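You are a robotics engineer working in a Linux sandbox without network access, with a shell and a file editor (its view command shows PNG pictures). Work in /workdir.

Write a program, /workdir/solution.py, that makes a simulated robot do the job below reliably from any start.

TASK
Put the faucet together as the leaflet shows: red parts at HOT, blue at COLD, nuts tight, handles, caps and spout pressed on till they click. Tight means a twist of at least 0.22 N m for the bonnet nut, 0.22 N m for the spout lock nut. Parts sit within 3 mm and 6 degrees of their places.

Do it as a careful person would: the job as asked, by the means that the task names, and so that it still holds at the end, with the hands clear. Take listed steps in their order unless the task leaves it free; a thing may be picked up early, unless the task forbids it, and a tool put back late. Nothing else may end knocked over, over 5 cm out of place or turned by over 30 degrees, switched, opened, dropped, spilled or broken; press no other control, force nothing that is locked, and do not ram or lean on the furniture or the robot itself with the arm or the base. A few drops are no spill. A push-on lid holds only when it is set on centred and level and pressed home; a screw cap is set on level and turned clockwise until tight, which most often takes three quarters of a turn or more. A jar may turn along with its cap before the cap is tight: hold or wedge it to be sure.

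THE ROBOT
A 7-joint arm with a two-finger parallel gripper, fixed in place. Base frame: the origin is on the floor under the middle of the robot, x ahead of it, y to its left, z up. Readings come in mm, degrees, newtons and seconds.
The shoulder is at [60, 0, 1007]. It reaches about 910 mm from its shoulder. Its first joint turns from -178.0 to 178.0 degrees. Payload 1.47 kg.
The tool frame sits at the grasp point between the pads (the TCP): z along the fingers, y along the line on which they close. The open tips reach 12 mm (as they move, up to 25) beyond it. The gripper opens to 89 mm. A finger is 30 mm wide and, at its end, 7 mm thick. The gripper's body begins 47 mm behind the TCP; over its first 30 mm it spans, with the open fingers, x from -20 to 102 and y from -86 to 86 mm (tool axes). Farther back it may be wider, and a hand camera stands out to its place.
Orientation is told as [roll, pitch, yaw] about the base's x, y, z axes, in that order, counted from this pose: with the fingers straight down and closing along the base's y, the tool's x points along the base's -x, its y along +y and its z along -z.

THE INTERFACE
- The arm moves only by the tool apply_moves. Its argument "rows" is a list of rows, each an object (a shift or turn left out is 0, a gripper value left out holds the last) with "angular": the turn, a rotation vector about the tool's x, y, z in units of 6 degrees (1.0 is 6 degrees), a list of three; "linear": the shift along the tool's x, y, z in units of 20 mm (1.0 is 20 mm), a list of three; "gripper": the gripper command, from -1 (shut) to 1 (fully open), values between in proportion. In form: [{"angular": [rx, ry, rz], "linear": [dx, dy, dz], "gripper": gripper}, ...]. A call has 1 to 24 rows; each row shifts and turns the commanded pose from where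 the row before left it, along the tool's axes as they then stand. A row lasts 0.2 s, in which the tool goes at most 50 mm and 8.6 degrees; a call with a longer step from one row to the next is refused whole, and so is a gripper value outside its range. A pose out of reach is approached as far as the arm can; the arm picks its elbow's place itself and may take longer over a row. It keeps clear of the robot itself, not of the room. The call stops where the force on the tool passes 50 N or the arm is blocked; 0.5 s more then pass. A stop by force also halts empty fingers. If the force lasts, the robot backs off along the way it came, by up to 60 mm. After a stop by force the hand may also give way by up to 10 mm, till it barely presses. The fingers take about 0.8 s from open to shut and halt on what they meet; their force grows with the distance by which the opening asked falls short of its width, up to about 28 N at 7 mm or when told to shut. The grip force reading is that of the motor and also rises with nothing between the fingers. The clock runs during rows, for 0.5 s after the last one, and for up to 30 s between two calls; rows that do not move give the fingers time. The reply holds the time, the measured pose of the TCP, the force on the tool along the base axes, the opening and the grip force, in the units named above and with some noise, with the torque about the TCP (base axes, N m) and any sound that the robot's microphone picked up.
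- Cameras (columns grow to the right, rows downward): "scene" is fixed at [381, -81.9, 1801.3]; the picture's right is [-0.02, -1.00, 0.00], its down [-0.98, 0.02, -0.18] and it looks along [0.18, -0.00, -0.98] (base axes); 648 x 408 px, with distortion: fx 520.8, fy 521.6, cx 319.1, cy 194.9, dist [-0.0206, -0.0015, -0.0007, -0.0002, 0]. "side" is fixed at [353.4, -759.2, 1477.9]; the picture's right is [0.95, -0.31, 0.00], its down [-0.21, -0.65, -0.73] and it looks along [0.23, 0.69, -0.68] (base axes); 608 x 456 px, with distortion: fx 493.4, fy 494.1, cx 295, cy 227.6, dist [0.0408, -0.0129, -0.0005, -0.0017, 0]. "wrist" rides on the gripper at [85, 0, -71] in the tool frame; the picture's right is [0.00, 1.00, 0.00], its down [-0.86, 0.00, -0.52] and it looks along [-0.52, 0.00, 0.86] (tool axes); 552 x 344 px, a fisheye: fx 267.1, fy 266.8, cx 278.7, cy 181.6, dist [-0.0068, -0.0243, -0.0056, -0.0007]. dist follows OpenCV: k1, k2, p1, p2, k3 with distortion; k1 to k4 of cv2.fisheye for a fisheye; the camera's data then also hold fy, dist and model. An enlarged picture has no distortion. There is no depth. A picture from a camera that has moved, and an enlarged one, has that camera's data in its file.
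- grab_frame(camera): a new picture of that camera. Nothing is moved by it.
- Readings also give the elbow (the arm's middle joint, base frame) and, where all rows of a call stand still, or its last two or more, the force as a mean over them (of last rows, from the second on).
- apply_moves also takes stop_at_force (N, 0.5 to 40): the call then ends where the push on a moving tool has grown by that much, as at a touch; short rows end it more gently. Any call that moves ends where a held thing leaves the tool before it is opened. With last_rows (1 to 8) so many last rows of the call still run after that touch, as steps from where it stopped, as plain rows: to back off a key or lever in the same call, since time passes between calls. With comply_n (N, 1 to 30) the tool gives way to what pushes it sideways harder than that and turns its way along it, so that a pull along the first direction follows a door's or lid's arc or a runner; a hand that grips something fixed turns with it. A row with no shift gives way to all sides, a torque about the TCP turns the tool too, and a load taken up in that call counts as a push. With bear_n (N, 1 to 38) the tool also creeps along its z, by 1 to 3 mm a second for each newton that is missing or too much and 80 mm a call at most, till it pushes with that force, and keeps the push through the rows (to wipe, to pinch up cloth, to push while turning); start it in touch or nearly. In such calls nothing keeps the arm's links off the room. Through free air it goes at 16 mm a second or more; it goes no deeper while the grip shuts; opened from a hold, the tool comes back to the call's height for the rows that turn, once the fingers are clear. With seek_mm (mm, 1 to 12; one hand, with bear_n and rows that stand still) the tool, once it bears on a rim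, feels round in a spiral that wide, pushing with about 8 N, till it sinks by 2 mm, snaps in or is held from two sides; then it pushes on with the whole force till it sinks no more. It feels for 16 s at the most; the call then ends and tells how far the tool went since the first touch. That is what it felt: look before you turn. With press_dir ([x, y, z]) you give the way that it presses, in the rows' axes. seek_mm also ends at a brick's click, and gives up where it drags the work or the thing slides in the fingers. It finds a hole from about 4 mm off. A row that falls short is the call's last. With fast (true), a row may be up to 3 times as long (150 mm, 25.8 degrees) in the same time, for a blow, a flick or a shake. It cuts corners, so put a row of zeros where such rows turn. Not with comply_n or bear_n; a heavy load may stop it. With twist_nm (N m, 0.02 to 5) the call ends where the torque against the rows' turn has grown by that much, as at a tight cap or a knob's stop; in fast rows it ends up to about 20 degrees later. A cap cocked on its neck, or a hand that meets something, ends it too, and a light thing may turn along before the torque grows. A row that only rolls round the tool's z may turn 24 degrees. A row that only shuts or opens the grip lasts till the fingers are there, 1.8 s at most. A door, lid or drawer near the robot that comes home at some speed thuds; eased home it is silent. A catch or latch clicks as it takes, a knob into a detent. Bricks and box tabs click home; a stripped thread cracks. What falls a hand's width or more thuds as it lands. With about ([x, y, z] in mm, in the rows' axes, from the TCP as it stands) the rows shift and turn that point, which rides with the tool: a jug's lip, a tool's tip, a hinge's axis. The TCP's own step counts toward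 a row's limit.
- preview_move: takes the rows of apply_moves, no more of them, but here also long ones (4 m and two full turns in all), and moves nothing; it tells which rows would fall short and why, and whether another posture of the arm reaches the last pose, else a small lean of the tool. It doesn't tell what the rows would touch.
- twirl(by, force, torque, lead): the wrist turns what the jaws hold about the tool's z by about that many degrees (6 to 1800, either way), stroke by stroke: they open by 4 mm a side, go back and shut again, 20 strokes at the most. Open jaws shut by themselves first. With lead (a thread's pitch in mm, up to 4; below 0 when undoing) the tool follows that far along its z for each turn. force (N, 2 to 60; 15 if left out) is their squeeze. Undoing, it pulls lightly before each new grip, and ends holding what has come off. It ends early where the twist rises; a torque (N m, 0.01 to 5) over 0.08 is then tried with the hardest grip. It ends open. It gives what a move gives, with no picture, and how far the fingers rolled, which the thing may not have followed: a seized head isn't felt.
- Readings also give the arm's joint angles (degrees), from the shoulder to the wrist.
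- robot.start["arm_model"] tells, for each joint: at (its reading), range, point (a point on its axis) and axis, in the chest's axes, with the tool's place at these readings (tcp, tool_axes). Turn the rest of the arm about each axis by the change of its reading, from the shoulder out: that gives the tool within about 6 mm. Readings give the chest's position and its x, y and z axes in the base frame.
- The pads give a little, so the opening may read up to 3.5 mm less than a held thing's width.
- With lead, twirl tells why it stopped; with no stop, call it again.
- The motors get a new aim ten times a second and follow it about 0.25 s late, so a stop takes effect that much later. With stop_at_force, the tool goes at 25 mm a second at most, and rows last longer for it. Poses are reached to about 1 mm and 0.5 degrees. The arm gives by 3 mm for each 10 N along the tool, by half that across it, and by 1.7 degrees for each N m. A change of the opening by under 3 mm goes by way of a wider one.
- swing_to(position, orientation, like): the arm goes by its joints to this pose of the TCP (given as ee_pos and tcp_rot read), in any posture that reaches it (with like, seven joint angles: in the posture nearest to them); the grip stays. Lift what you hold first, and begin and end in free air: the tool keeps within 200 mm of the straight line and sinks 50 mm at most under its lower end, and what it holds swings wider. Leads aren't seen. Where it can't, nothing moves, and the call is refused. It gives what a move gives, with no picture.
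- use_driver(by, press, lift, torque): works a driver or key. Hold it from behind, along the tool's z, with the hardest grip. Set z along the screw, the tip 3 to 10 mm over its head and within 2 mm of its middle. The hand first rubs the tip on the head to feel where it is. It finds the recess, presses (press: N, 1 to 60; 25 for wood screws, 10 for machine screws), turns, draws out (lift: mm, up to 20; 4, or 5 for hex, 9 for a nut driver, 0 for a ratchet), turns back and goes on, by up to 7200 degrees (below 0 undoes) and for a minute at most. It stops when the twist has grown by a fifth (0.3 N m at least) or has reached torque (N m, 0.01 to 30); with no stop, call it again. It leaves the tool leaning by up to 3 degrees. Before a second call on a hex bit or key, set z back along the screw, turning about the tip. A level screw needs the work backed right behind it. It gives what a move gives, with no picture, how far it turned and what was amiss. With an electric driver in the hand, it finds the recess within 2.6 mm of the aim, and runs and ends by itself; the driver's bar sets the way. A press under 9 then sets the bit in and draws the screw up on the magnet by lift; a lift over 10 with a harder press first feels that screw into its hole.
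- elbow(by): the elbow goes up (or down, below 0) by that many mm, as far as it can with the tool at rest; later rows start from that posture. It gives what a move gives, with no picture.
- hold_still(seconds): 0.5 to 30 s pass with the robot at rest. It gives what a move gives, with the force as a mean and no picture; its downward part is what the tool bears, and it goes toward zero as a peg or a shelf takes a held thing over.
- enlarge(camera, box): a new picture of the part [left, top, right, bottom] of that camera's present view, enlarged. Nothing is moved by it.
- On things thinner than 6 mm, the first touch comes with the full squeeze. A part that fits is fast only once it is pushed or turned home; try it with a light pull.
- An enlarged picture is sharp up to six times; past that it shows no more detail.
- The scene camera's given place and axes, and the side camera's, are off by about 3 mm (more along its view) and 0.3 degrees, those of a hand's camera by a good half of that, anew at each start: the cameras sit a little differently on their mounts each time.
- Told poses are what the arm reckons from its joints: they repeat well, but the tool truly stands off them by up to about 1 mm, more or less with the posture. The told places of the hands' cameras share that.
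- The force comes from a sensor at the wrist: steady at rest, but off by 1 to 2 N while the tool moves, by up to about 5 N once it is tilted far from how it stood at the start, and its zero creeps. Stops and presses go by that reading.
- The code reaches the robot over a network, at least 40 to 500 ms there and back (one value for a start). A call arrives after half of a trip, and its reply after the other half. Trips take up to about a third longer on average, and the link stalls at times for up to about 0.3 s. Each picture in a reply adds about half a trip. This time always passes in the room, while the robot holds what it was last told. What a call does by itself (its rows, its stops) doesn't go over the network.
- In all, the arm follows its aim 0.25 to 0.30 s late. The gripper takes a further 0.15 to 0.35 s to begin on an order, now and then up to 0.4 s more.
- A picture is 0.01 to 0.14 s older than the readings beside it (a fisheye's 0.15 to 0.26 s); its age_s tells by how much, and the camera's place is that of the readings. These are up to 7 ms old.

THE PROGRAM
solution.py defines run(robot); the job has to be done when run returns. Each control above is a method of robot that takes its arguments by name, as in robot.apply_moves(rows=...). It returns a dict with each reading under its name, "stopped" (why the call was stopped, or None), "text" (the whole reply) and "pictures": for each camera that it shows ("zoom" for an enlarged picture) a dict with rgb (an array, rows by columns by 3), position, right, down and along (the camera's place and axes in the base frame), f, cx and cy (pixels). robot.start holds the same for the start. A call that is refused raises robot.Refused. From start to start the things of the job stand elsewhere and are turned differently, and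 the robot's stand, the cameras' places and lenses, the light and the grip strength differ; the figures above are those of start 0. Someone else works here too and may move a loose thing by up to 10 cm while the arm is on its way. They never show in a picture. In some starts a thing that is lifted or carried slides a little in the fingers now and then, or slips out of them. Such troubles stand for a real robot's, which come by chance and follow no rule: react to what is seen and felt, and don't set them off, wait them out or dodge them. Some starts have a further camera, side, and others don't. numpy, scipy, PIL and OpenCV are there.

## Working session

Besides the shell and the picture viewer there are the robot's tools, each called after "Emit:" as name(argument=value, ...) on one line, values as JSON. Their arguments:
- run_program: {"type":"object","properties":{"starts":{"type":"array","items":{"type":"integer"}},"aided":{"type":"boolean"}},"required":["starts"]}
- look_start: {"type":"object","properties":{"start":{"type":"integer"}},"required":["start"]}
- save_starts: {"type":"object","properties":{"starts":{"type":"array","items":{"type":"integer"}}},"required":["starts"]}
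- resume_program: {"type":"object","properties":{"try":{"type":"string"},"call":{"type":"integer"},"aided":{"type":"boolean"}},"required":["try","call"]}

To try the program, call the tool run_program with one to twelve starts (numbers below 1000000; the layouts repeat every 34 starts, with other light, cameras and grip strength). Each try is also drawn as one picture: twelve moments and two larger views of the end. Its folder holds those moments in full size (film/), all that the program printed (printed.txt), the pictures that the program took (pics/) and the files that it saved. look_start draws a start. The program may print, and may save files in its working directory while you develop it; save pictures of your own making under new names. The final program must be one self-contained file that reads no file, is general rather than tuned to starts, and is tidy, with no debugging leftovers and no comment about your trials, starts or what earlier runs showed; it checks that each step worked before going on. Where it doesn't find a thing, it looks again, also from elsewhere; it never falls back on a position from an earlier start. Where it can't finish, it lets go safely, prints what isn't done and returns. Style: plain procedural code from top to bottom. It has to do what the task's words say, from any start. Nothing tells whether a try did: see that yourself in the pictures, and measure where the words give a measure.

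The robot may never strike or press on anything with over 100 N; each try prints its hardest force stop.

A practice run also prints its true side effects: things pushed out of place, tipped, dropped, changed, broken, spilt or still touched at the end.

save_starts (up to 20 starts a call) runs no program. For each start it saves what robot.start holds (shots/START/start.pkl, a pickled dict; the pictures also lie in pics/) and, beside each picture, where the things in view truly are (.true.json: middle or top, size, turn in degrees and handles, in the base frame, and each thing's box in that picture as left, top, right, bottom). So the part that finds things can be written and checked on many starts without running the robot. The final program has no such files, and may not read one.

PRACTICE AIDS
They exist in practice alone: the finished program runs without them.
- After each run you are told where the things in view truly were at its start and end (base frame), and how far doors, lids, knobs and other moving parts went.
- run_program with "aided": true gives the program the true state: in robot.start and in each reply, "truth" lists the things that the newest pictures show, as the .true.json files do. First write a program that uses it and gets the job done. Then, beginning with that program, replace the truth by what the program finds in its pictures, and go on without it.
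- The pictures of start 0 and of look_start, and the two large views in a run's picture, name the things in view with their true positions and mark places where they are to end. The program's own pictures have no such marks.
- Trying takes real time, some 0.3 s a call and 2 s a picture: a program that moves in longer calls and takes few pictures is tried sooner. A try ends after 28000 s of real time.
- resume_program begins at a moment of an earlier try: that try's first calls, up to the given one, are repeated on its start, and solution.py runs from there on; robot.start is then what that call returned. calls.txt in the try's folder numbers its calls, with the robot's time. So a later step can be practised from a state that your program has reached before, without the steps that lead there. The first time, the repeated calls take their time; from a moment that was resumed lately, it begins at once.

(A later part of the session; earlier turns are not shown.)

View /workdir/pics/ov0.png

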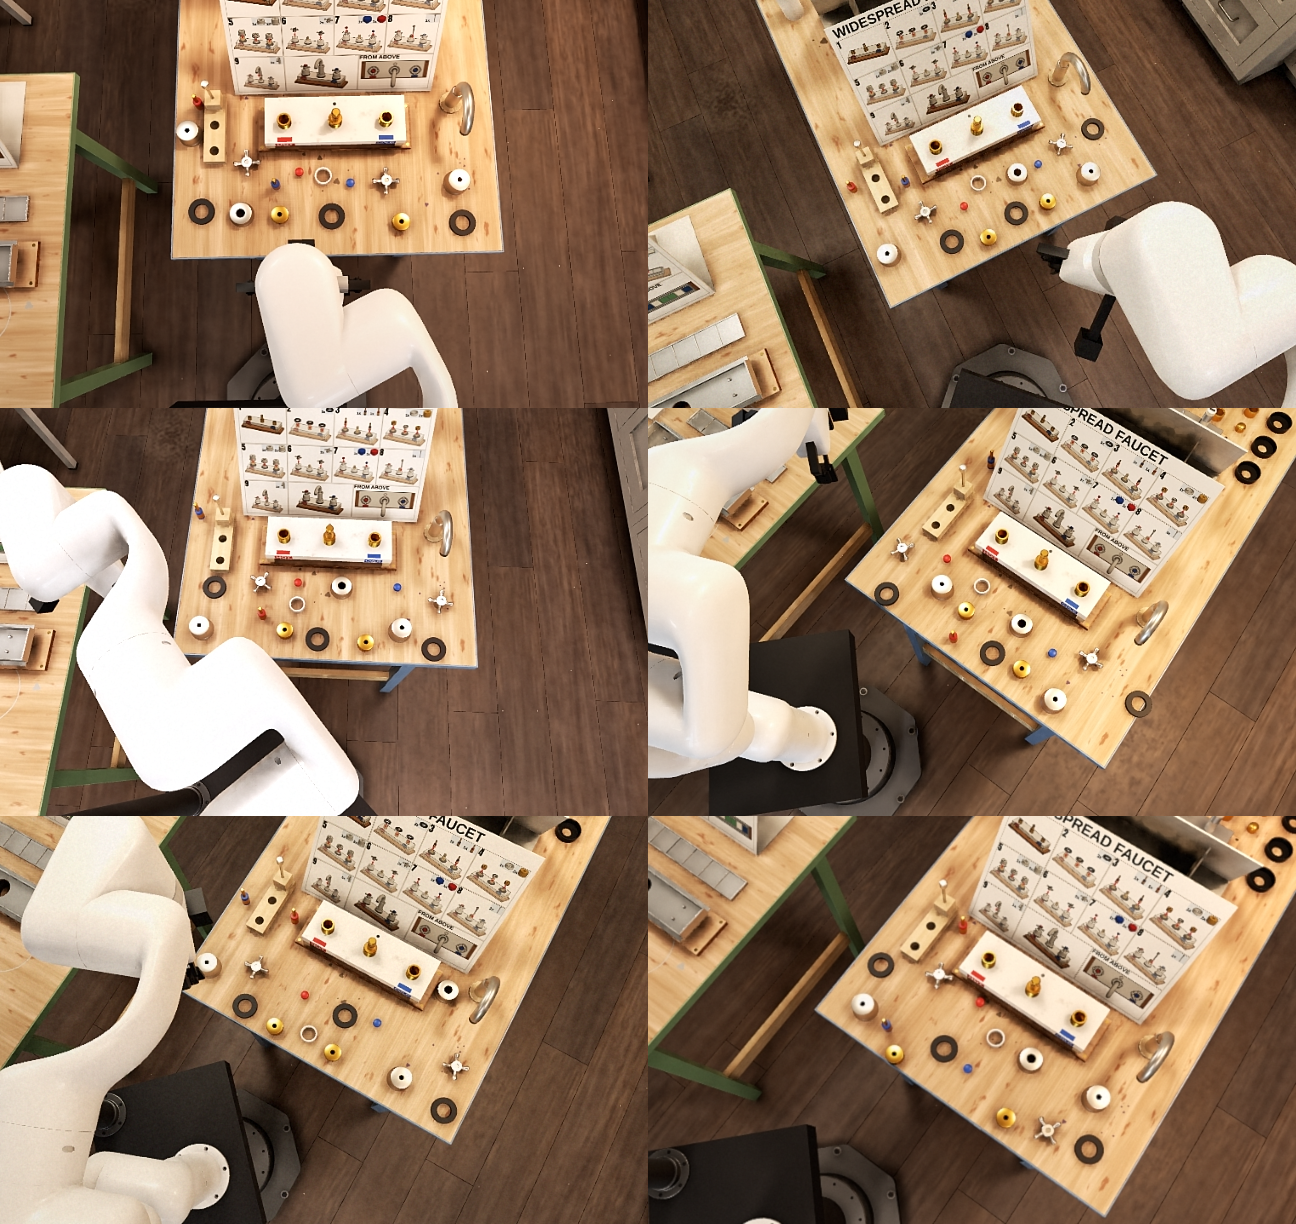

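View /workdir/pics/ov6.png

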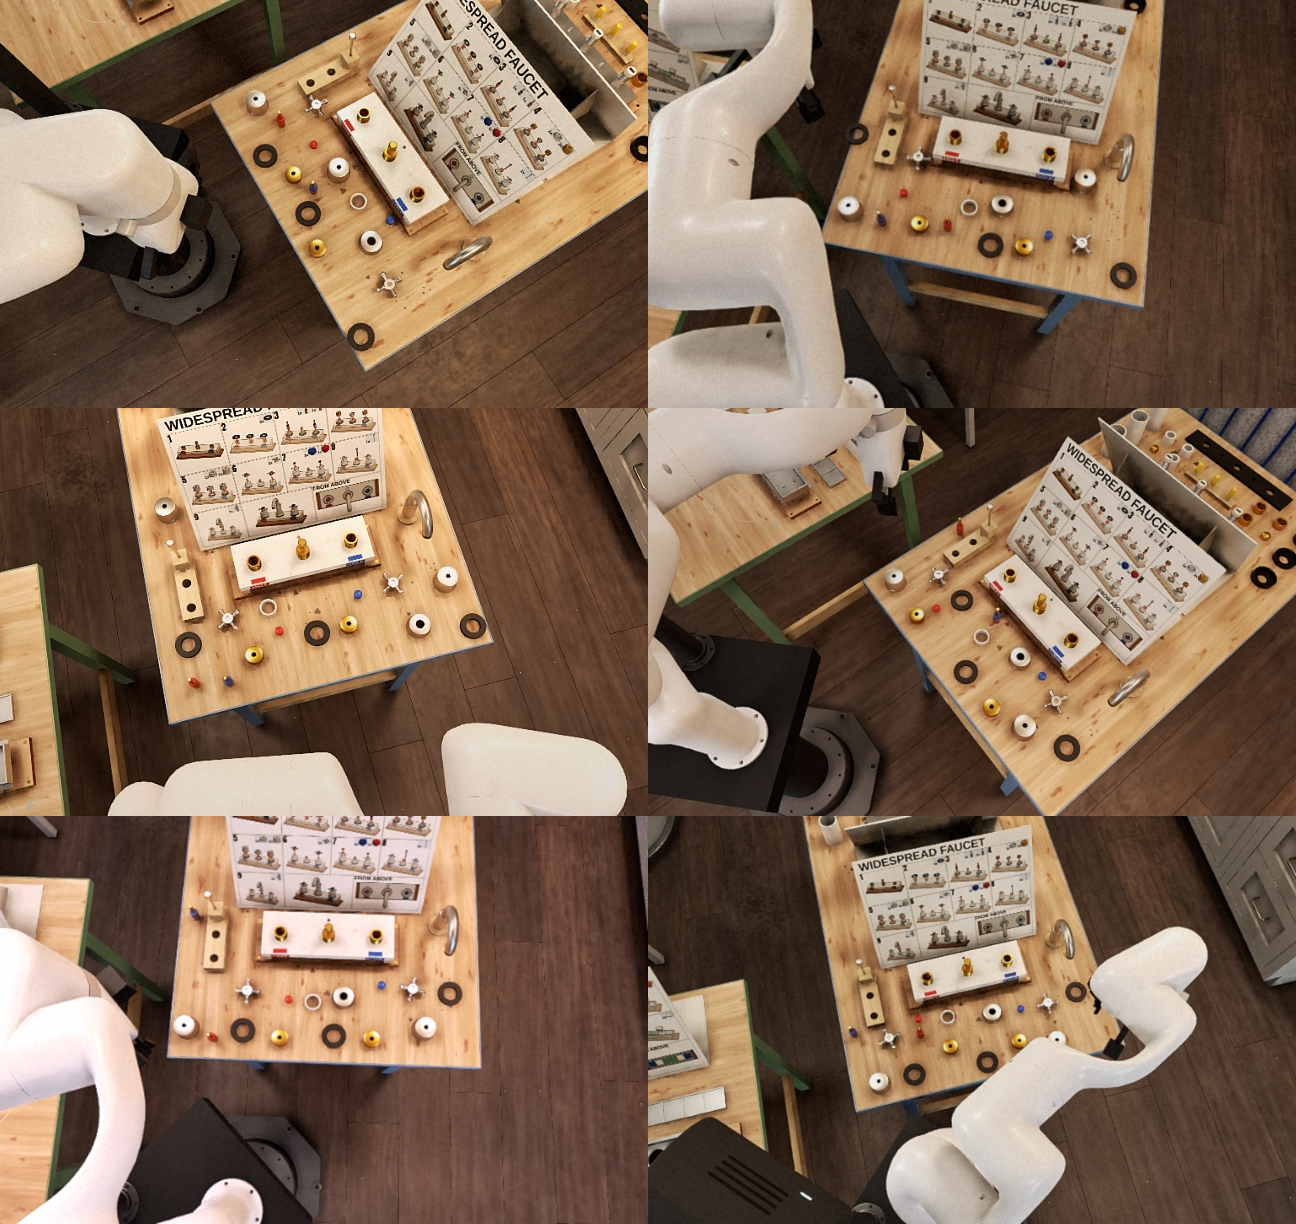

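View /workdir/pics/ov12.png

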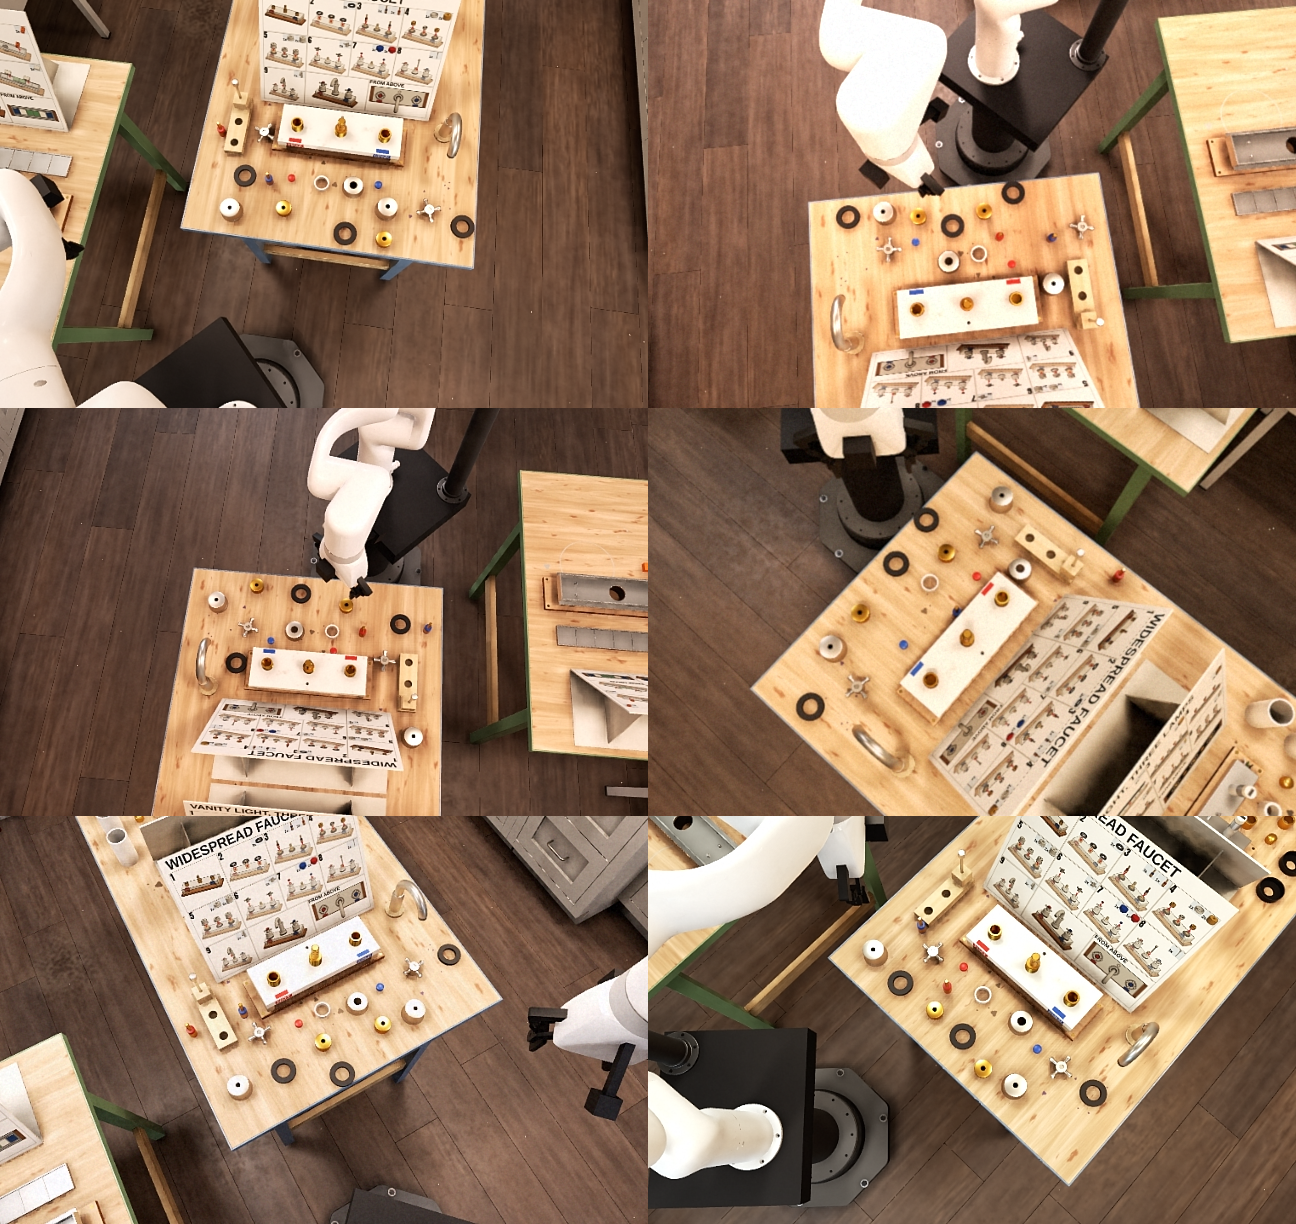

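```bash
cd /workdir; python3 - <<'E'
import pickle,json,numpy as np
names={}
for i in range(20):
    T={}
    for c in ('scene','side','wrist'):
        try: t=json.load(open(f'shots/{i}/pics/000_{c}.true.json'))
        except Exception as e: print(e); continue
        for th in t['things']:
            T[(th['name'],tuple(th['centre']))]=th
        if i==0: print(t.keys())
    print(i,len(T))
    for k,th in T.items():
        names.setdefault(th['name'],[]).append((i,th))
for n,l in names.items():
    print(n,len(l),{tuple(t['size']) for _,t in l},{tuple(t['foot_top_z']) for _,t in l},{t['tilt'] for _,t in l}, {tuple(t.keys()) for _,t in l})
for n,l in names.items():
    if n in('lift rod',) or len(l)<15:
        for i,t in l: print(i,n,t['centre'],t['yaw'],t['size'])
E
```

```text
dict_keys(['time_s', 'things'])
dict_keys(['time_s', 'things'])
dict_keys(['time_s', 'things'])
0 16
1 16
2 16
3 16
4 16
5 16
6 16
7 16
8 16
9 16
10 16
11 16
12 16
13 16
14 16
15 16
16 16
17 16
18 16
19 16
base ring 60 {(54.0, 54.0, 8.0)} {(740.0, 748.0)} {0} {('name', 'centre', 'size', 'yaw', 'tilt', 'foot_top_z'), ('name', 'centre', 'size', 'yaw', 'tilt', 'foot_top_z', 'box')}
red cartridge 20 {(18.0, 18.0, 62.0)} {(740.0, 802.0)} {0} {('name', 'centre', 'size', 'yaw', 'tilt', 'foot_top_z'), ('name', 'centre', 'size', 'yaw', 'tilt', 'foot_top_z', 'box')}
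tall trim bell 40 {(52.0, 52.0, 35.0)} {(740.0, 775.0)} {0} {('name', 'centre', 'size', 'yaw', 'tilt', 'foot_top_z'), ('name', 'centre', 'size', 'yaw', 'tilt', 'foot_top_z', 'box')}
blue cartridge 20 {(18.0, 18.0, 62.0)} {(740.0, 802.0)} {0} {('name', 'centre', 'size', 'yaw', 'tilt', 'foot_top_z', 'box')}
low spout collar 20 {(52.0, 52.0, 22.0)} {(740.0, 762.0)} {0} {('name', 'centre', 'size', 'yaw', 'tilt', 'foot_top_z'), ('name', 'centre', 'size', 'yaw', 'tilt', 'foot_top_z', 'box')}
lift rod 20 {(15.0, 15.0, 122.0)} {(744.0, 866.0)} {0} {('name', 'centre', 'size', 'yaw', 'tilt', 'foot_top_z'), ('name', 'centre', 'size', 'yaw', 'tilt', 'foot_top_z', 'box')}
bonnet nut 40 {(36.0, 36.0, 22.0)} {(740.0, 762.0)} {0} {('name', 'centre', 'size', 'yaw', 'tilt', 'foot_top_z'), ('name', 'centre', 'size', 'yaw', 'tilt', 'foot_top_z', 'box')}
cross handle 40 {(56.0, 56.0, 26.0)} {(740.0, 766.0)} {0} {('name', 'centre', 'size', 'yaw', 'tilt', 'foot_top_z'), ('name', 'centre', 'size', 'yaw', 'tilt', 'foot_top_z', 'box')}
red index cap 20 {(18.0, 18.0, 14.0)} {(740.0, 754.0)} {0} {('name', 'centre', 'size', 'yaw', 'tilt', 'foot_top_z'), ('name', 'centre', 'size', 'yaw', 'tilt', 'foot_top_z', 'box')}
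blue index cap 20 {(18.0, 18.0, 14.0)} {(740.0, 754.0)} {0} {('name', 'centre', 'size', 'yaw', 'tilt', 'foot_top_z'), ('name', 'centre', 'size', 'yaw', 'tilt', 'foot_top_z', 'box')}
spout lock nut 20 {(36.0, 36.0, 12.0)} {(740.0, 752.0)} {0} {('name', 'centre', 'size', 'yaw', 'tilt', 'foot_top_z', 'box')}
0 lift rod [775.0, 130.0, 805.0] -90.0 [15.0, 15.0, 122.0]
1 lift rod [527.0, 569.0, 805.0] -45.0 [15.0, 15.0, 122.0]
2 lift rod [350.0, 605.0, 805.0] -45.0 [15.0, 15.0, 122.0]
3 lift rod [456.0, 499.0, 805.0] -45.0 [15.0, 15.0, 122.0]
4 lift rod [385.0, 569.0, 805.0] -45.0 [15.0, 15.0, 122.0]
5 lift rod [491.0, 605.0, 805.0] -45.0 [15.0, 15.0, 122.0]
6 lift rod [491.0, 463.0, 805.0] -45.0 [15.0, 15.0, 122.0]
7 lift rod [456.0, 499.0, 805.0] -45.0 [15.0, 15.0, 122.0]
8 lift rod [491.0, 534.0, 805.0] -45.0 [15.0, 15.0, 122.0]
9 lift rod [527.0, 569.0, 805.0] -45.0 [15.0, 15.0, 122.0]
10 lift rod [456.0, 499.0, 805.0] -45.0 [15.0, 15.0, 122.0]
11 lift rod [385.0, 499.0, 805.0] -45.0 [15.0, 15.0, 122.0]
12 lift rod [491.0, 605.0, 805.0] -45.0 [15.0, 15.0, 122.0]
13 lift rod [421.0, 534.0, 805.0] -45.0 [15.0, 15.0, 122.0]
14 lift rod [421.0, 534.0, 805.0] -45.0 [15.0, 15.0, 122.0]
15 lift rod [491.0, 463.0, 805.0] -45.0 [15.0, 15.0, 122.0]
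16 lift rod [456.0, 640.0, 805.0] -45.0 [15.0, 15.0, 122.0]
17 lift rod [491.0, 534.0, 805.0] -45.0 [15.0, 15.0, 122.0]
18 lift rod [491.0, 534.0, 805.0] -45.0 [15.0, 15.0, 122.0]
19 lift rod [527.0, 569.0, 805.0] -45.0 [15.0, 15.0, 122.0]
```

```bash
cd /workdir; python3 - <<'E'
from PIL import Image
d='runs/002_start0/pics/'
W=Image.new('RGB',(648*2,454*3))
for j,n in enumerate([4,5,6,7,12,13]):
    W.paste(Image.open(d+f'{n:03d}_zoom.png'),((j%2)*648,(j//2)*454))
W.save('pics/m.png')
import json,numpy as np
import matplotlib
E
python3 -c "import cv2,scipy,numpy;print(cv2.__version__,scipy.__version__,numpy.__version__)"; pip list 2>/dev/null; free -g; df -h /workdir
```

```text
4.12.0 1.16.1 2.3.5
               total        used        free      shared  buff/cache   available
Mem:               3           0           3           0           0           3
Swap:              0           0           0
Filesystem      Size  Used Avail Use% Mounted on
/dev/vda        252G  1.4G   80G   2% /Traceback (most recent call last):
  File "<stdin>", line 8, in <module>
ModuleNotFoundError: No module named 'matplotlib'
```

View /workdir/pics/m.png

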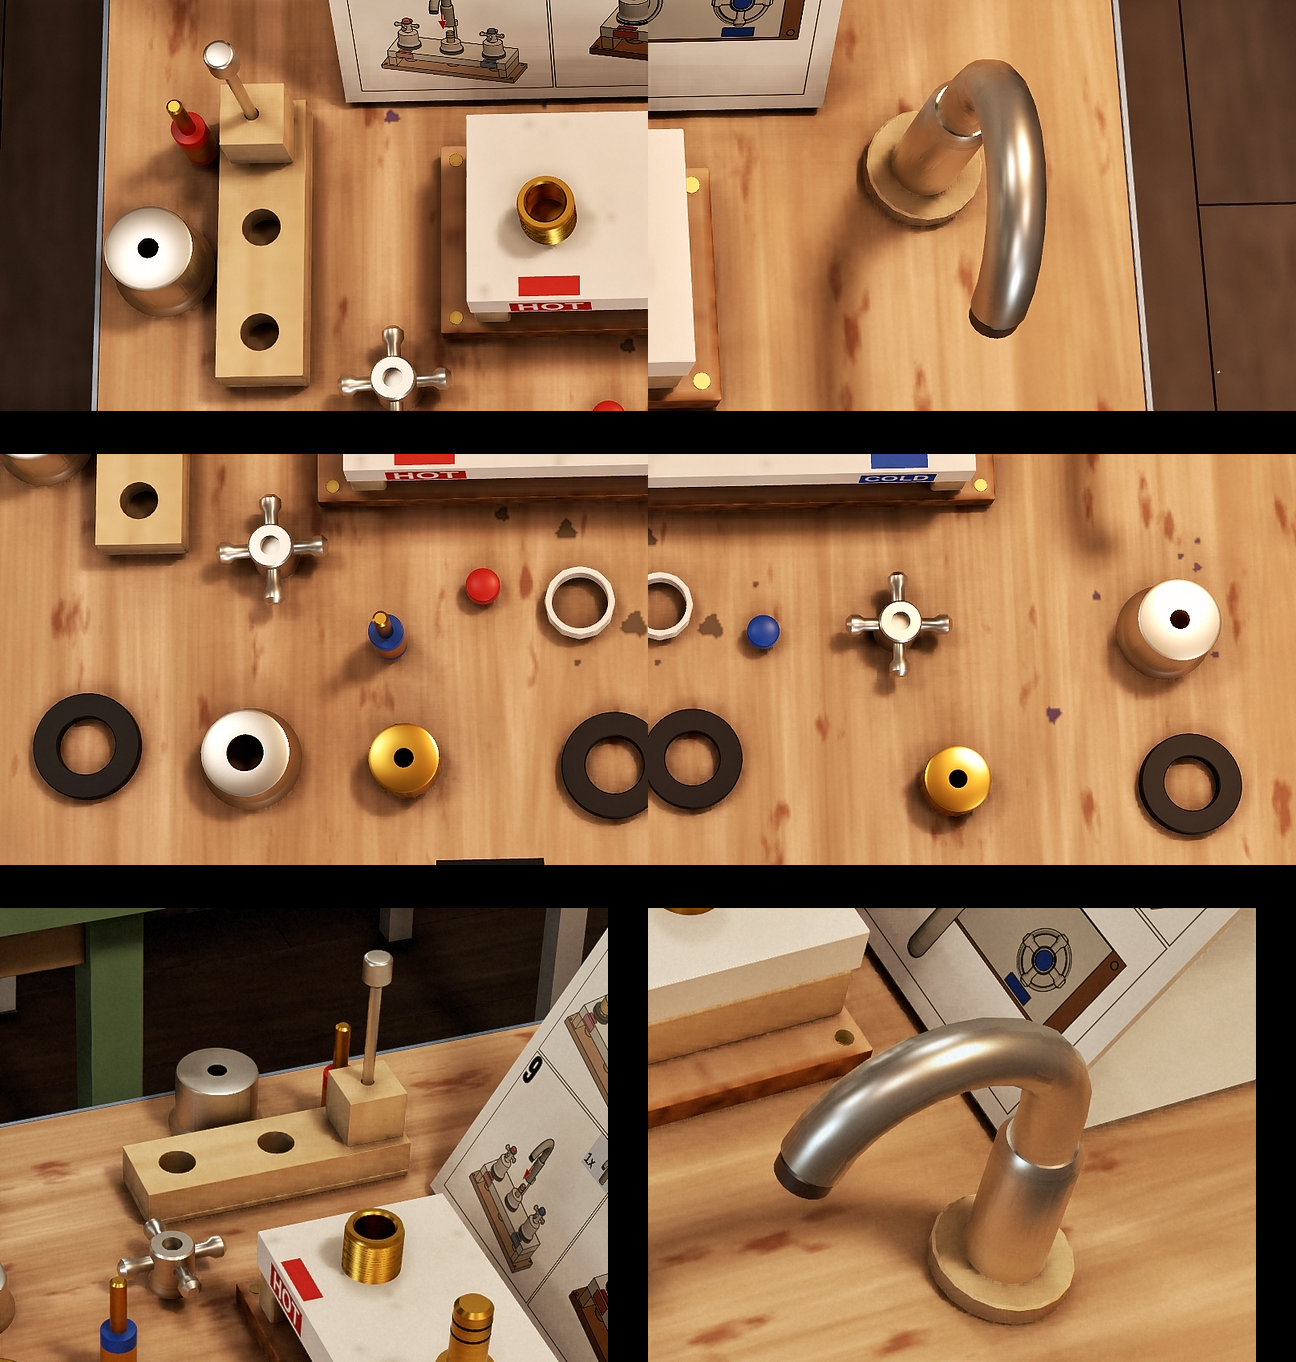

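```bash
mkdir -p /workdir/dev; cd /workdir; cat > dev/geo.py <<'E'
import numpy as np, cv2, json, pickle
from PIL import Image
def load(path):
    c=json.load(open(path+'.json')); c={k:(np.array(v,float) if isinstance(v,list) else v) for k,v in c.items()}
    c['rgb']=np.array(Image.open(path+'.png').convert('RGB')); return c
def axes(c): return np.array([c['right'],c['down'],c['along']],float)
def project(c,P):
    P=np.asarray(P,float); q=(P-np.asarray(c['position']))@axes(c).T
    x=q[...,0]/q[...,2]; y=q[...,1]/q[...,2]; fy=c.get('fy',c['f'])
    m=c.get('model')
    if m=='fisheye':
        r=np.hypot(q[...,0],q[...,1])+1e-12; th=np.arctan2(r,q[...,2]); k=c['dist']
        td=th*(1+k[0]*th**2+k[1]*th**4+k[2]*th**6+k[3]*th**8); x=q[...,0]/r*td; y=q[...,1]/r*td
    elif m=='radial':
        k1,k2,p1,p2,k3=c['dist']; r2=x*x+y*y; g=1+k1*r2+k2*r2**2+k3*r2**3
        x,y=x*g+2*p1*x*y+p2*(r2+2*x*x), y*g+p1*(r2+2*y*y)+2*p2*x*y
    return np.stack([c['f']*x+c['cx'],fy*y+c['cy']],-1)
def ray(c,uv):
    uv=np.asarray(uv,float).reshape(-1,1,2); K=np.array([[c['f'],0,c['cx']],[0,c.get('fy',c['f']),c['cy']],[0,0,1]])
    m=c.get('model')
    if m=='fisheye': n=cv2.fisheye.undistortPoints(uv,K,np.array(c['dist'],float))
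    elif m=='radial': n=cv2.undistortPoints(uv,K,np.array(c['dist'],float))
    else: n=cv2.undistortPoints(uv,K,None)
    n=n.reshape(-1,2); d=np.c_[n,np.ones(len(n))]@axes(c); return d/np.linalg.norm(d,axis=1)[:,None]
def onplane(c,uv,z):
    d=ray(c,uv); p=np.asarray(c['position']); return p+d*((z-p[2])/d[:,2])[:,None]
def tri(obs):
    A=np.zeros((3,3)); b=np.zeros(3)
    for c,uv in obs:
        d=ray(c,uv)[0]; M=np.eye(3)-np.outer(d,d); A+=M; b+=M@np.asarray(c['position'])
    return np.linalg.solve(A,b)
def ortho(c,origin,yaw,z,xr,yr,res):
    # picture: up = +x of the frame, left = +y
    xs=np.arange(xr[1],xr[0],-res); ys=np.arange(yr[1],yr[0],-res)
    X,Y=np.meshgrid(xs,ys,indexing='ij'); cs,sn=np.cos(yaw),np.sin(yaw)
    P=np.stack([origin[0]+cs*X-sn*Y,origin[1]+sn*X+cs*Y,np.full_like(X,z)],-1)
    uv=project(c,P).astype(np.float32)
    return cv2.remap(c['rgb'],uv[...,0],uv[...,1],cv2.INTER_CUBIC)
def truth(i):
    return json.load(open(f'/workdir/shots/{i}/pics/000_scene.true.json'))['things']
E
python3 - <<'E'
import sys; sys.path.insert(0,'dev')
from geo import *
d='runs/002_start0/pics/'
a=load(d+'003_zoom'); b=load(d+'011_zoom'); s=load(d+'012_zoom')
for n,u,v in [('hot top',(121,188),(214,60)),('cold top',(551,179),(344,262)),('post top',(338,160),(281,113)),('hole',(332,127),(324,169)),('FL',(42,291),(136,65)),('FR',(632,280),(303,358)),('BR',(622,90),(451,318))]:
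    print(n,tri([(a,u),(b,v)]).round(1))
ims=[]
for i in range(20):
    c=load(f'shots/{i}/pics/000_scene') if i else load('runs/002_start0/pics/000_scene')
    T=truth(i); rod=[t for t in T if t['name']=='lift rod']
    if not rod: rod=[t for t in json.load(open(f'shots/{i}/pics/000_side.true.json'))['things'] if t['name']=='lift rod']
    rod=rod[0]; yaw=np.radians(rod['yaw']+90)
    ims.append(ortho(c,rod['centre'],yaw,785,(-330,150),(-600,120),1.5))
W=np.vstack([np.hstack(ims[k:k+3]) for k in range(0,12,3)]); Image.fromarray(W).save('pics/m.png')
E
```

```text
hot top [715.9 -20.7 825.3]
cold top [ 716.  -222.8  824. ]
post top [ 716.  -121.6  859.1]
hole [ 753.9 -121.7  799.9]
FL [673.9  19.  801. ]
FR [ 673.7 -263.2  796.4]
BR [ 770.2 -263.4  797.7]
```

View /workdir/pics/m.png

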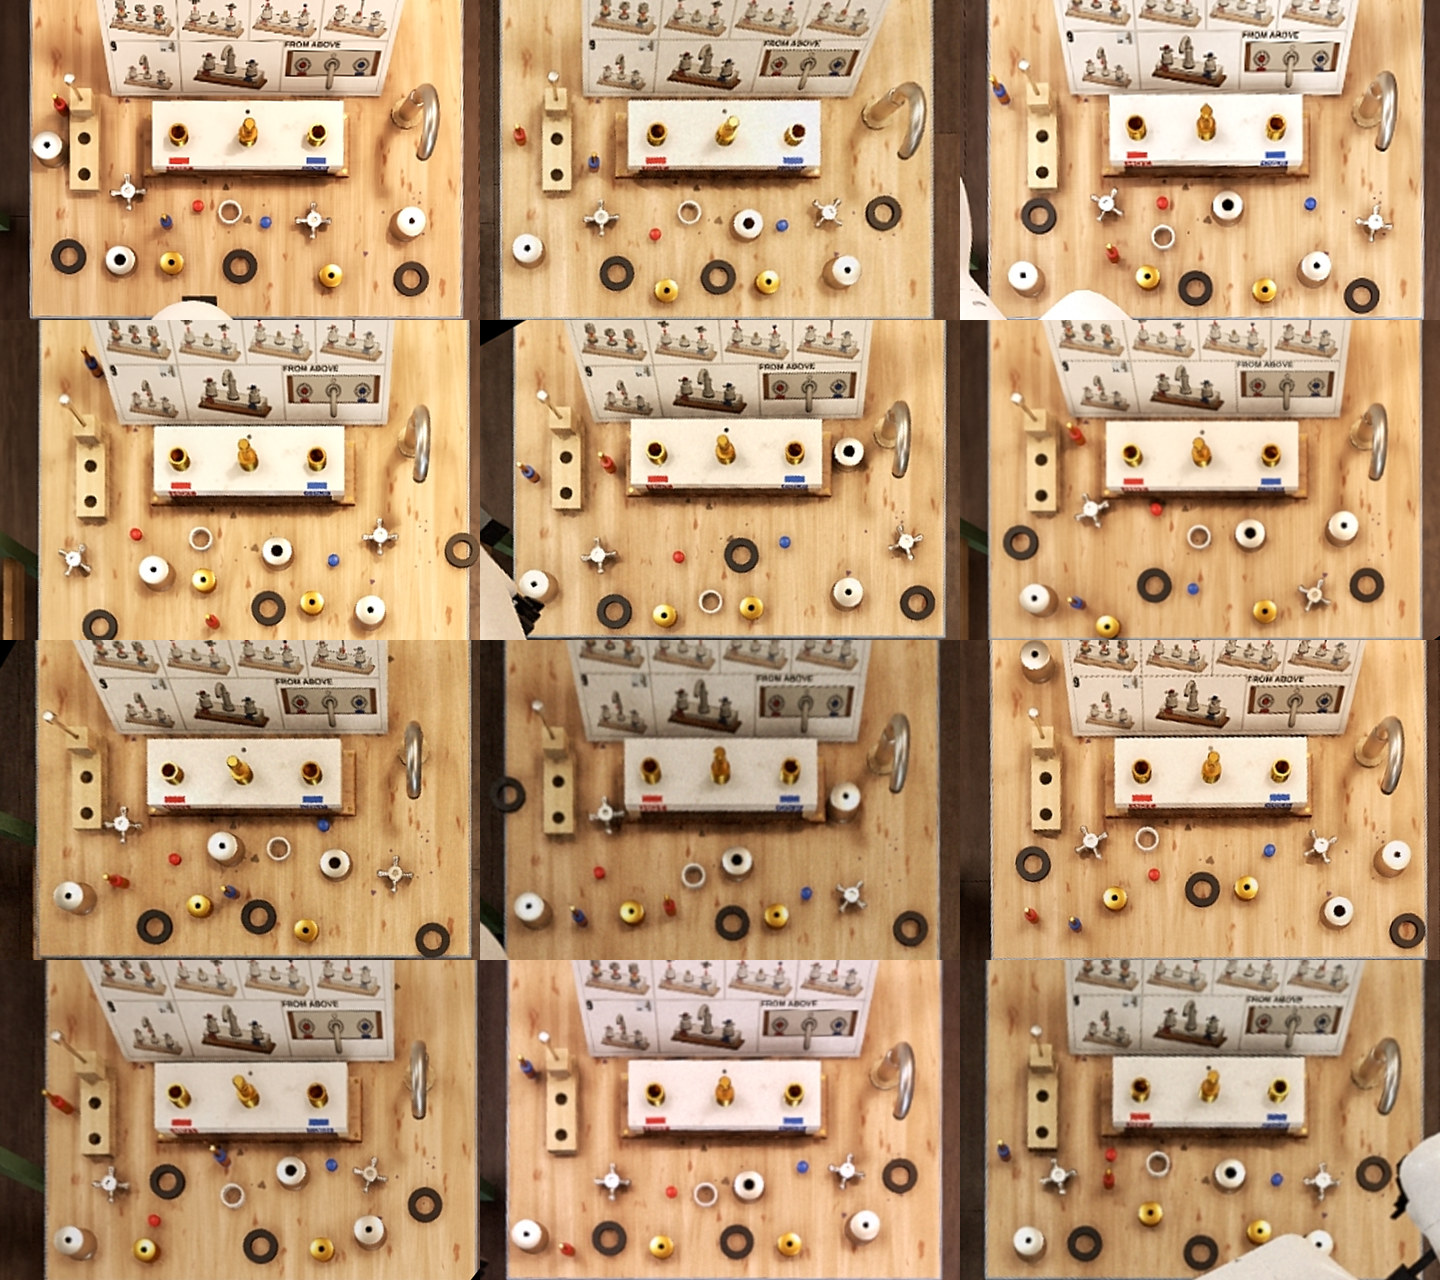

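```bash
cd /workdir; cat >> dev/geo.py <<'E'
def alltruth(i):
    T={}
    for c in ('scene','side','wrist'):
        try: t=json.load(open(f'/workdir/shots/{i}/pics/000_{c}.true.json'))
        except Exception: continue
        for th in t['things']: T[(th['name'],tuple(th['centre']))]=th
    return list(T.values())
def deckframe(i):
    rod=[t for t in alltruth(i) if t['name']=='lift rod'][0]; yaw=np.radians(rod['yaw']+90)
    R=np.array([[np.cos(yaw),-np.sin(yaw)],[np.sin(yaw),np.cos(yaw)]])
    return np.array(rod['centre'][:2])-R@[60,250],yaw,R
E
python3 - <<'E'
import sys; sys.path.insert(0,'dev')
from geo import *
im=np.full((900,1300,3),255,np.uint8)
def px(p): return (int(650-p[1]*1.7),int(450-p[0]*1.7))
cv2.rectangle(im,px((53,141)),px((-43,-141)),(0,0,0))
cv2.rectangle(im,px((75,270)),px((-90,230)),(0,0,0))
col={'base ring':(0,0,0),'red cartridge':(255,0,0),'blue cartridge':(0,0,255),'tall trim bell':(128,128,128),'low spout collar':(0,160,160),'lift rod':(0,0,0),'bonnet nut':(200,160,0),'cross handle':(0,160,0),'red index cap':(255,0,255),'blue index cap':(0,200,255),'spout lock nut':(160,80,0)}
for i in range(20):
    o,yaw,R=deckframe(i); sh=R.T@(np.array([60,0])-o)
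    far=[]
    hy=[]
    for t in alltruth(i):
        p=R.T@(np.array(t['centre'][:2])-o); r=np.hypot(t['centre'][0]-60,t['centre'][1])
        cv2.circle(im,px(p),int(t['size'][0]/2*1.7),col[t['name']],1); cv2.putText(im,str(i),(px(p)[0]-6,px(p)[1]+4),0,.35,col[t['name']])
        if r>700 or r<330: far.append((t['name'],int(r)))
        if t['name']=='cross handle': hy.append(round((t['yaw']-np.degrees(yaw)+45)%90-45))
    print(i,o.round(1),sh.round(0),'valves',[int(np.hypot(*(np.array([0,y])-sh))) for y in (101.6,0,-101.6)],'spout',int(np.hypot(*(np.array([40,-250])-sh))),hy,far)
Image.fromarray(im).save('pics/m.png')
E
```

```text
0 [ 715. -120.] [-655.  120.] valves [655, 665, 691] spout 787 [3, -1] [('red cartridge', 734), ('lift rod', 726)]
1 [661.4 349.8] [-673.  178.] valves [676, 695, 728] spout 831 [2, -42] [('base ring', 720), ('red cartridge', 700), ('lift rod', 736)]
2 [484.4 385.8] [-573.   27.] valves [577, 573, 587] spout 672 [-30, -10] [('blue cartridge', 710)]
3 [590.4 279.8] [-573.  177.] valves [577, 599, 637] spout 747 [-30, 1] [('blue cartridge', 742)]
4 [519.4 349.8] [-572.   77.] valves [572, 577, 599] spout 694 [8, 20] []
5 [625.4 385.8] [-673.  127.] valves [673, 684, 710] spout 806 [26, -27] [('red cartridge', 723), ('lift rod', 742)]
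6 [625.4 243.8] [-572.  227.] valves [585, 615, 659] spout 776 [-3, -4] []
7 [590.4 279.8] [-573.  177.] valves [577, 599, 637] spout 747 [6, -36] []
8 [625.4 314.8] [-622.  177.] valves [626, 647, 681] spout 788 [29, 28] [('tall trim bell', 819)]
9 [661.4 349.8] [-673.  178.] valves [676, 695, 728] spout 831 [-2, -17] [('lift rod', 736)]
10 [590.4 279.8] [-573.  177.] valves [577, 599, 637] spout 747 [-2, -15] []
11 [519.4 279.8] [-523.  127.] valves [523, 537, 570] spout 677 [16, -3] [('base ring', 317), ('base ring', 323)]
12 [625.4 385.8] [-673.  127.] valves [673, 684, 710] spout 806 [-24, 21] [('lift rod', 742)]
13 [555.4 314.8] [-573.  128.] valves [573, 586, 617] spout 719 [-13, -8] []
14 [555.4 314.8] [-573.  128.] valves [573, 586, 617] spout 719 [-3, -17] [('tall trim bell', 724)]
15 [625.4 243.8] [-572.  227.] valves [585, 615, 659] spout 776 [11, -10] [('red cartridge', 718)]
16 [590.4 420.8] [-673.   77.] valves [672, 677, 695] spout 784 [3, 4] [('red cartridge', 708), ('lift rod', 752)]
17 [625.4 314.8] [-622.  177.] valves [626, 647, 681] spout 788 [2, 0] []
18 [625.4 314.8] [-622.  177.] valves [626, 647, 681] spout 788 [15, 0] []
19 [661.4 349.8] [-673.  178.] valves [676, 695, 728] spout 831 [15, 8] [('lift rod', 736)]
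```

View /workdir/pics/m.png

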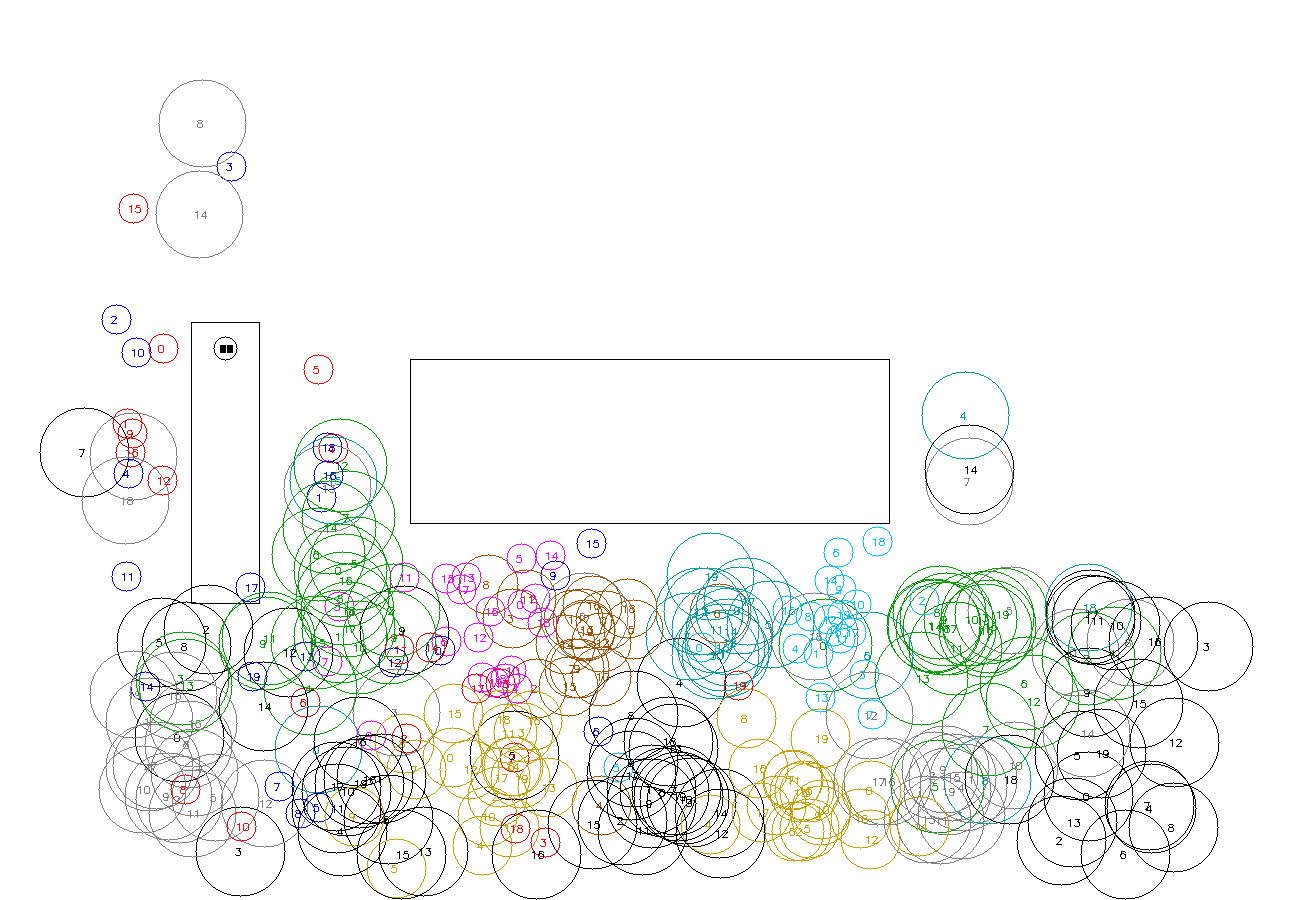

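```bash
cd /workdir; cat > dev/base.py <<'E'
import numpy as np, cv2
from scipy.spatial.transform import Rotation as Rot
R0=np.diag([-1.,1.,-1.])
class S: pass
def rotm(rpy): return Rot.from_euler('xyz',rpy,degrees=True).as_matrix()@R0
def rpy(R): return Rot.from_matrix(R@R0).as_euler('xyz',degrees=True)
def note(r):
    if 'ee_pos' in r: S.r=r; S.p=np.array(r['ee_pos']); S.R=rotm(r['tcp_rot'])
    return r
def show(r,tag=''):
    print(tag,'|',r['text'].replace('\n','; '),'| stopped',r['stopped'],list(r.get('pictures',{})))
def rows_to(p,R,mm=40,deg=8,g=None,p0=None,Ra=None):
    p0=S.p if p0 is None else p0; Ra=S.R if Ra is None else Ra
    w=Rot.from_matrix(Ra.T@R).as_rotvec(); d=np.asarray(p,float)-p0
    n=max(1,int(np.ceil(max(np.linalg.norm(d)/mm,np.degrees(np.linalg.norm(w))/deg))))
    rows=[]
    for i in range(n):
        Ri=Ra@Rot.from_rotvec(w*i/n).as_matrix()
        row={'linear':list(Ri.T@d/n/20),'angular':list(np.degrees(w)/n/6)}
        if g is not None: row['gripper']=g
        rows.append(row)
    return rows
def go(robot,p,R=None,mm=40,deg=8,g=None,**k):
    R=S.R if R is None else R
    rows=rows_to(p,R,mm,deg,g)
    for i in range(0,len(rows),24):
        r=note(robot.apply_moves(rows=rows[i:i+24],**k))
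        if r['stopped']: break
    return r
def grip(robot,g): return note(robot.apply_moves(rows=[{'gripper':g}]))
def proj(c,P):
    q=(np.asarray(P,float)-np.asarray(c['position']))@np.array([c['right'],c['down'],c['along']]).T
    if c.get('model')=='fisheye':
        r=np.hypot(q[0],q[1])+1e-12; th=np.arctan2(r,q[2]); k=c['dist']
        td=th*(1+k[0]*th**2+k[1]*th**4+k[2]*th**6+k[3]*th**8); x=q[0]/r*td; y=q[1]/r*td
    else: x,y=q[0]/q[2],q[1]/q[2]
    return np.array([c['f']*x+c['cx'],c['f']*y+c['cy']])
def wristcam(robot):
    c=dict(robot.start['pictures']['wrist']); Rs=rotm(robot.start['tcp_rot']); ps=np.array(robot.start['ee_pos'])
    M=S.R@Rs.T
    c['position']=S.p+M@(c['position']-ps)
    for k in('right','down','along'): c[k]=M@c[k]
    return c
def zoom(robot,cam,P,half):
    c=wristcam(robot) if cam=='wrist' else robot.start['pictures'][cam]
    u=proj(c,P); h,w=c['rgb'].shape[:2]; hh=half*h/w
    b=[max(0,u[0]-half),max(0,u[1]-hh),min(w,u[0]+half),min(h,u[1]+hh)]
    return robot.enlarge(camera=cam,box=[int(round(x)) for x in b])
E
cat > solution.py <<'E'
import sys; sys.path.insert(0,'/workdir/dev')
exec(open('/workdir/dev/base.py').read())
def run(robot):
    note(robot.start)
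    show(go(robot,[480,-250,950],rotm([0,0,-18])),'go')
    for g in (1,0.4,-0.2,-1):
        show(grip(robot,g),f'grip {g}')
        zoom(robot,'side',S.p+[0,0,50],110); robot.grab_frame(camera='wrist')
    show(go(robot,[480,-250,950],rotm([0,0,72]),g=1),'go')
    zoom(robot,'side',S.p+[0,0,80],150)
    show(go(robot,[520,-180,800],R0),'go')
    show(go(robot,[530,-182,790],R0),'go')
    for g in (-1,-0.6,-0.2):
        grip(robot,g)
        show(go(robot,[530,-182,745],R0,mm=3,stop_at_force=3),f'touch {g}')
        show(note(robot.hold_still(seconds=1)))
        show(go(robot,[530,-182,780],R0),'up')
    show(go(robot,[530,-182,850],R0),'up')
    show(go(robot,[545,-310,850],R0),'up')
    for g in (0.2,0.6,1):
        show(go(robot,[555,-310,780],rotm([0,0,90])),'up')
        grip(robot,g)
        show(go(robot,[555,-310,745],mm=3,stop_at_force=3),f'touch {g}')
        show(note(robot.hold_still(seconds=1)))
    show(go(robot,[555,-310,850]),'up')
    print(robot.preview_move(rows=[{'linear':[0,0,-5]}]))
    print(robot.preview_move(rows=rows_to([900,-100,850],R0,mm=200,deg=90)))
E
```

```text
(no output)
```

Emit:
run_program(starts=[0])

```text
start 0: the program ran to its end; ended at 58 s after 47 calls; force stops 0; side effects: none; picture: runs/003_start0/film.png
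truly, at the start (base frame, mm): base ring middle [546.0, 157.0, 744.0], turned 176.0 degrees; base ring middle [531.0, -110.0, 744.0], turned 157.0 degrees; base ring middle [511.0, -378.0, 744.0], turned -83.0 degrees; red cartridge middle [775.0, 166.0, 771.0], turned -51.0 degrees; tall trim bell middle [711.0, 184.0, 757.0], turned 176.0 degrees; blue cartridge middle [597.0, 3.0, 771.0], turned -56.0 degrees; tall trim bell middle [596.0, -370.0, 757.0], turned -165.0 degrees; low spout collar middle [539.0, 75.0, 751.0], turned 132.0 degrees; lift rod middle [775.0, 130.0, 805.0], turned -90.0 degrees; bonnet nut middle [534.0, -4.0, 751.0], turned 22.0 degrees; cross handle middle [644.0, 62.0, 753.0], turned -177.0 degrees; red index cap middle [624.0, -45.0, 747.0], turned -93.0 degrees; bonnet nut middle [515.0, -250.0, 751.0], turned 155.0 degrees; cross handle middle [600.0, -223.0, 753.0], turned -1.0 degrees; blue index cap middle [599.0, -150.0, 747.0], turned -21.0 degrees; spout lock nut middle [615.0, -94.0, 746.0], turned 163.0 degrees
truly, at the end (base frame, mm): base ring middle [546.0, 157.0, 744.0], turned 176.0 degrees; base ring middle [531.0, -110.0, 744.0], turned 157.0 degrees; base ring middle [511.0, -378.0, 744.0], turned -83.0 degrees; red cartridge middle [775.0, 166.0, 771.0], turned -51.0 degrees; tall trim bell middle [711.0, 184.0, 757.0], turned 176.0 degrees; blue cartridge middle [597.0, 3.0, 771.0], turned -56.0 degrees; tall trim bell middle [596.0, -370.0, 757.0], turned -165.0 degrees; low spout collar middle [539.0, 75.0, 751.0], turned 132.0 degrees; lift rod middle [775.0, 130.0, 805.0], turned -90.0 degrees; bonnet nut middle [534.0, -4.0, 751.0], turned 22.0 degrees; cross handle middle [644.0, 62.0, 753.0], turned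 -177.0 degrees; red index cap middle [624.0, -45.0, 747.0], turned -93.0 degrees; bonnet nut middle [515.0, -250.0, 751.0], turned 155.0 degrees; cross handle middle [600.0, -223.0, 753.0], turned -1.0 degrees; blue index cap middle [599.0, -150.0, 747.0], turned -21.0 degrees; spout lock nut middle [615.0, -94.0, 746.0], turned 163.0 degrees
, 1.0]] | stopped None []
touch 1 | clock: 54.8; ee_pos: [555.6, -310.1, 755.2]; tcp_rot: [-0.1, 0.1, 3.2]; ft_force: [-0.1, 0.5, 0.8]; ft_torque: [-0.07, 0.02, 0.0]; opening: 88.8; finger_force: 0.2; joint angles: [93.6, -90.6, -90.2, 94.1, -90.7, 89.9, -175.5]; elbow: [130.9, -289.0, 1004.0]; joints allow a turn about the tool's z of: [350.0, 0.0]; chest position: [0.0, 0.1, 1007.1]; chest axes: [[1.0, 0.0, 0.0], [0.0, 1.0, 0.0], [0.0, 0.0, 1.0]]; stopped in row 4: the force on the tool changed by as much as was asked; the commanded pose now lies on the row's line, as far along as the tool got | stopped stopped in row 4: the force on the tool changed by as much as was asked; the commanded pose now lies on the row's line, as far along as the tool got []
 | clock: 56.4; ee_pos: [554.5, -309.4, 755.1]; tcp_rot: [0.0, 0.1, 3.2]; ft_force: [0.0, -0.1, -0.1]; mean force: [0.03, 0.04, 0.09]; ft_torque: [0.0, 0.01, 0.01]; opening: 88.8; finger_force: 0.1; joint angles: [93.4, -90.6, -90.2, 94.4, -90.6, 90.0, -175.4]; elbow: [130.0, -289.0, 1004.1]; chest position: [0.0, 0.1, 1007.1]; chest axes: [[1.0, 0.0, 0.0], [0.0, 1.0, 0.0], [0.0, 0.0, 1.0]] | stopped None []
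up | clock: 57.8; ee_pos: [553.4, -311.7, 839.2]; tcp_rot: [-0.1, -0.2, 2.8]; ft_force: [0.1, -0.1, -0.1]; ft_torque: [0.0, 0.03, 0.0]; opening: 88.8; finger_force: 0.1; joint angles: [95.3, -93.1, -75.8, 92.8, -92.5, 104.1, -175.4]; elbow: [137.9, -286.9, 1004.1]; out of reach, approached as far as the arm can: row 3 (row 3: joint 7 at its end (1 is at the shoulder); short by 11.0 mm and 0.0 degrees); joints allow a turn about the tool's z of: [350.0, 0.0]; chest position: [0.0, 0.1, 1007.1]; chest axes: [[1.0, 0.0, 0.0], [0.0, 1.0, 0.0], [0.0, 0.0, 1.0]] | stopped None []
{'stopped': None, 'text': 'would fall short: row 1 (row 1: joint 7 at its end (1 is at the shoulder); short by 51.0 mm and 1.0 degrees; another posture of the arm reaches the last pose)', 'would fall short': 'row 1 (row 1: joint 7 at its end (1 is at the shoulder); short by 51.0 mm and 1.0 degrees; another posture of the arm reaches the last pose)', 'pictures': {}}
{'stopped': None, 'text': 'would fall short: row 2, 3 (row 2: joint 7 at its end (1 is at the shoulder); short by 80.0 mm and 0.0 degrees; no clear posture reaches the last pose from here)', 'would fall short': 'row 2, 3 (row 2: joint 7 at its end (1 is at the shoulder); short by 80.0 mm and 0.0 degrees; no clear posture reaches the last pose from here)', 'pictures': {}}
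```

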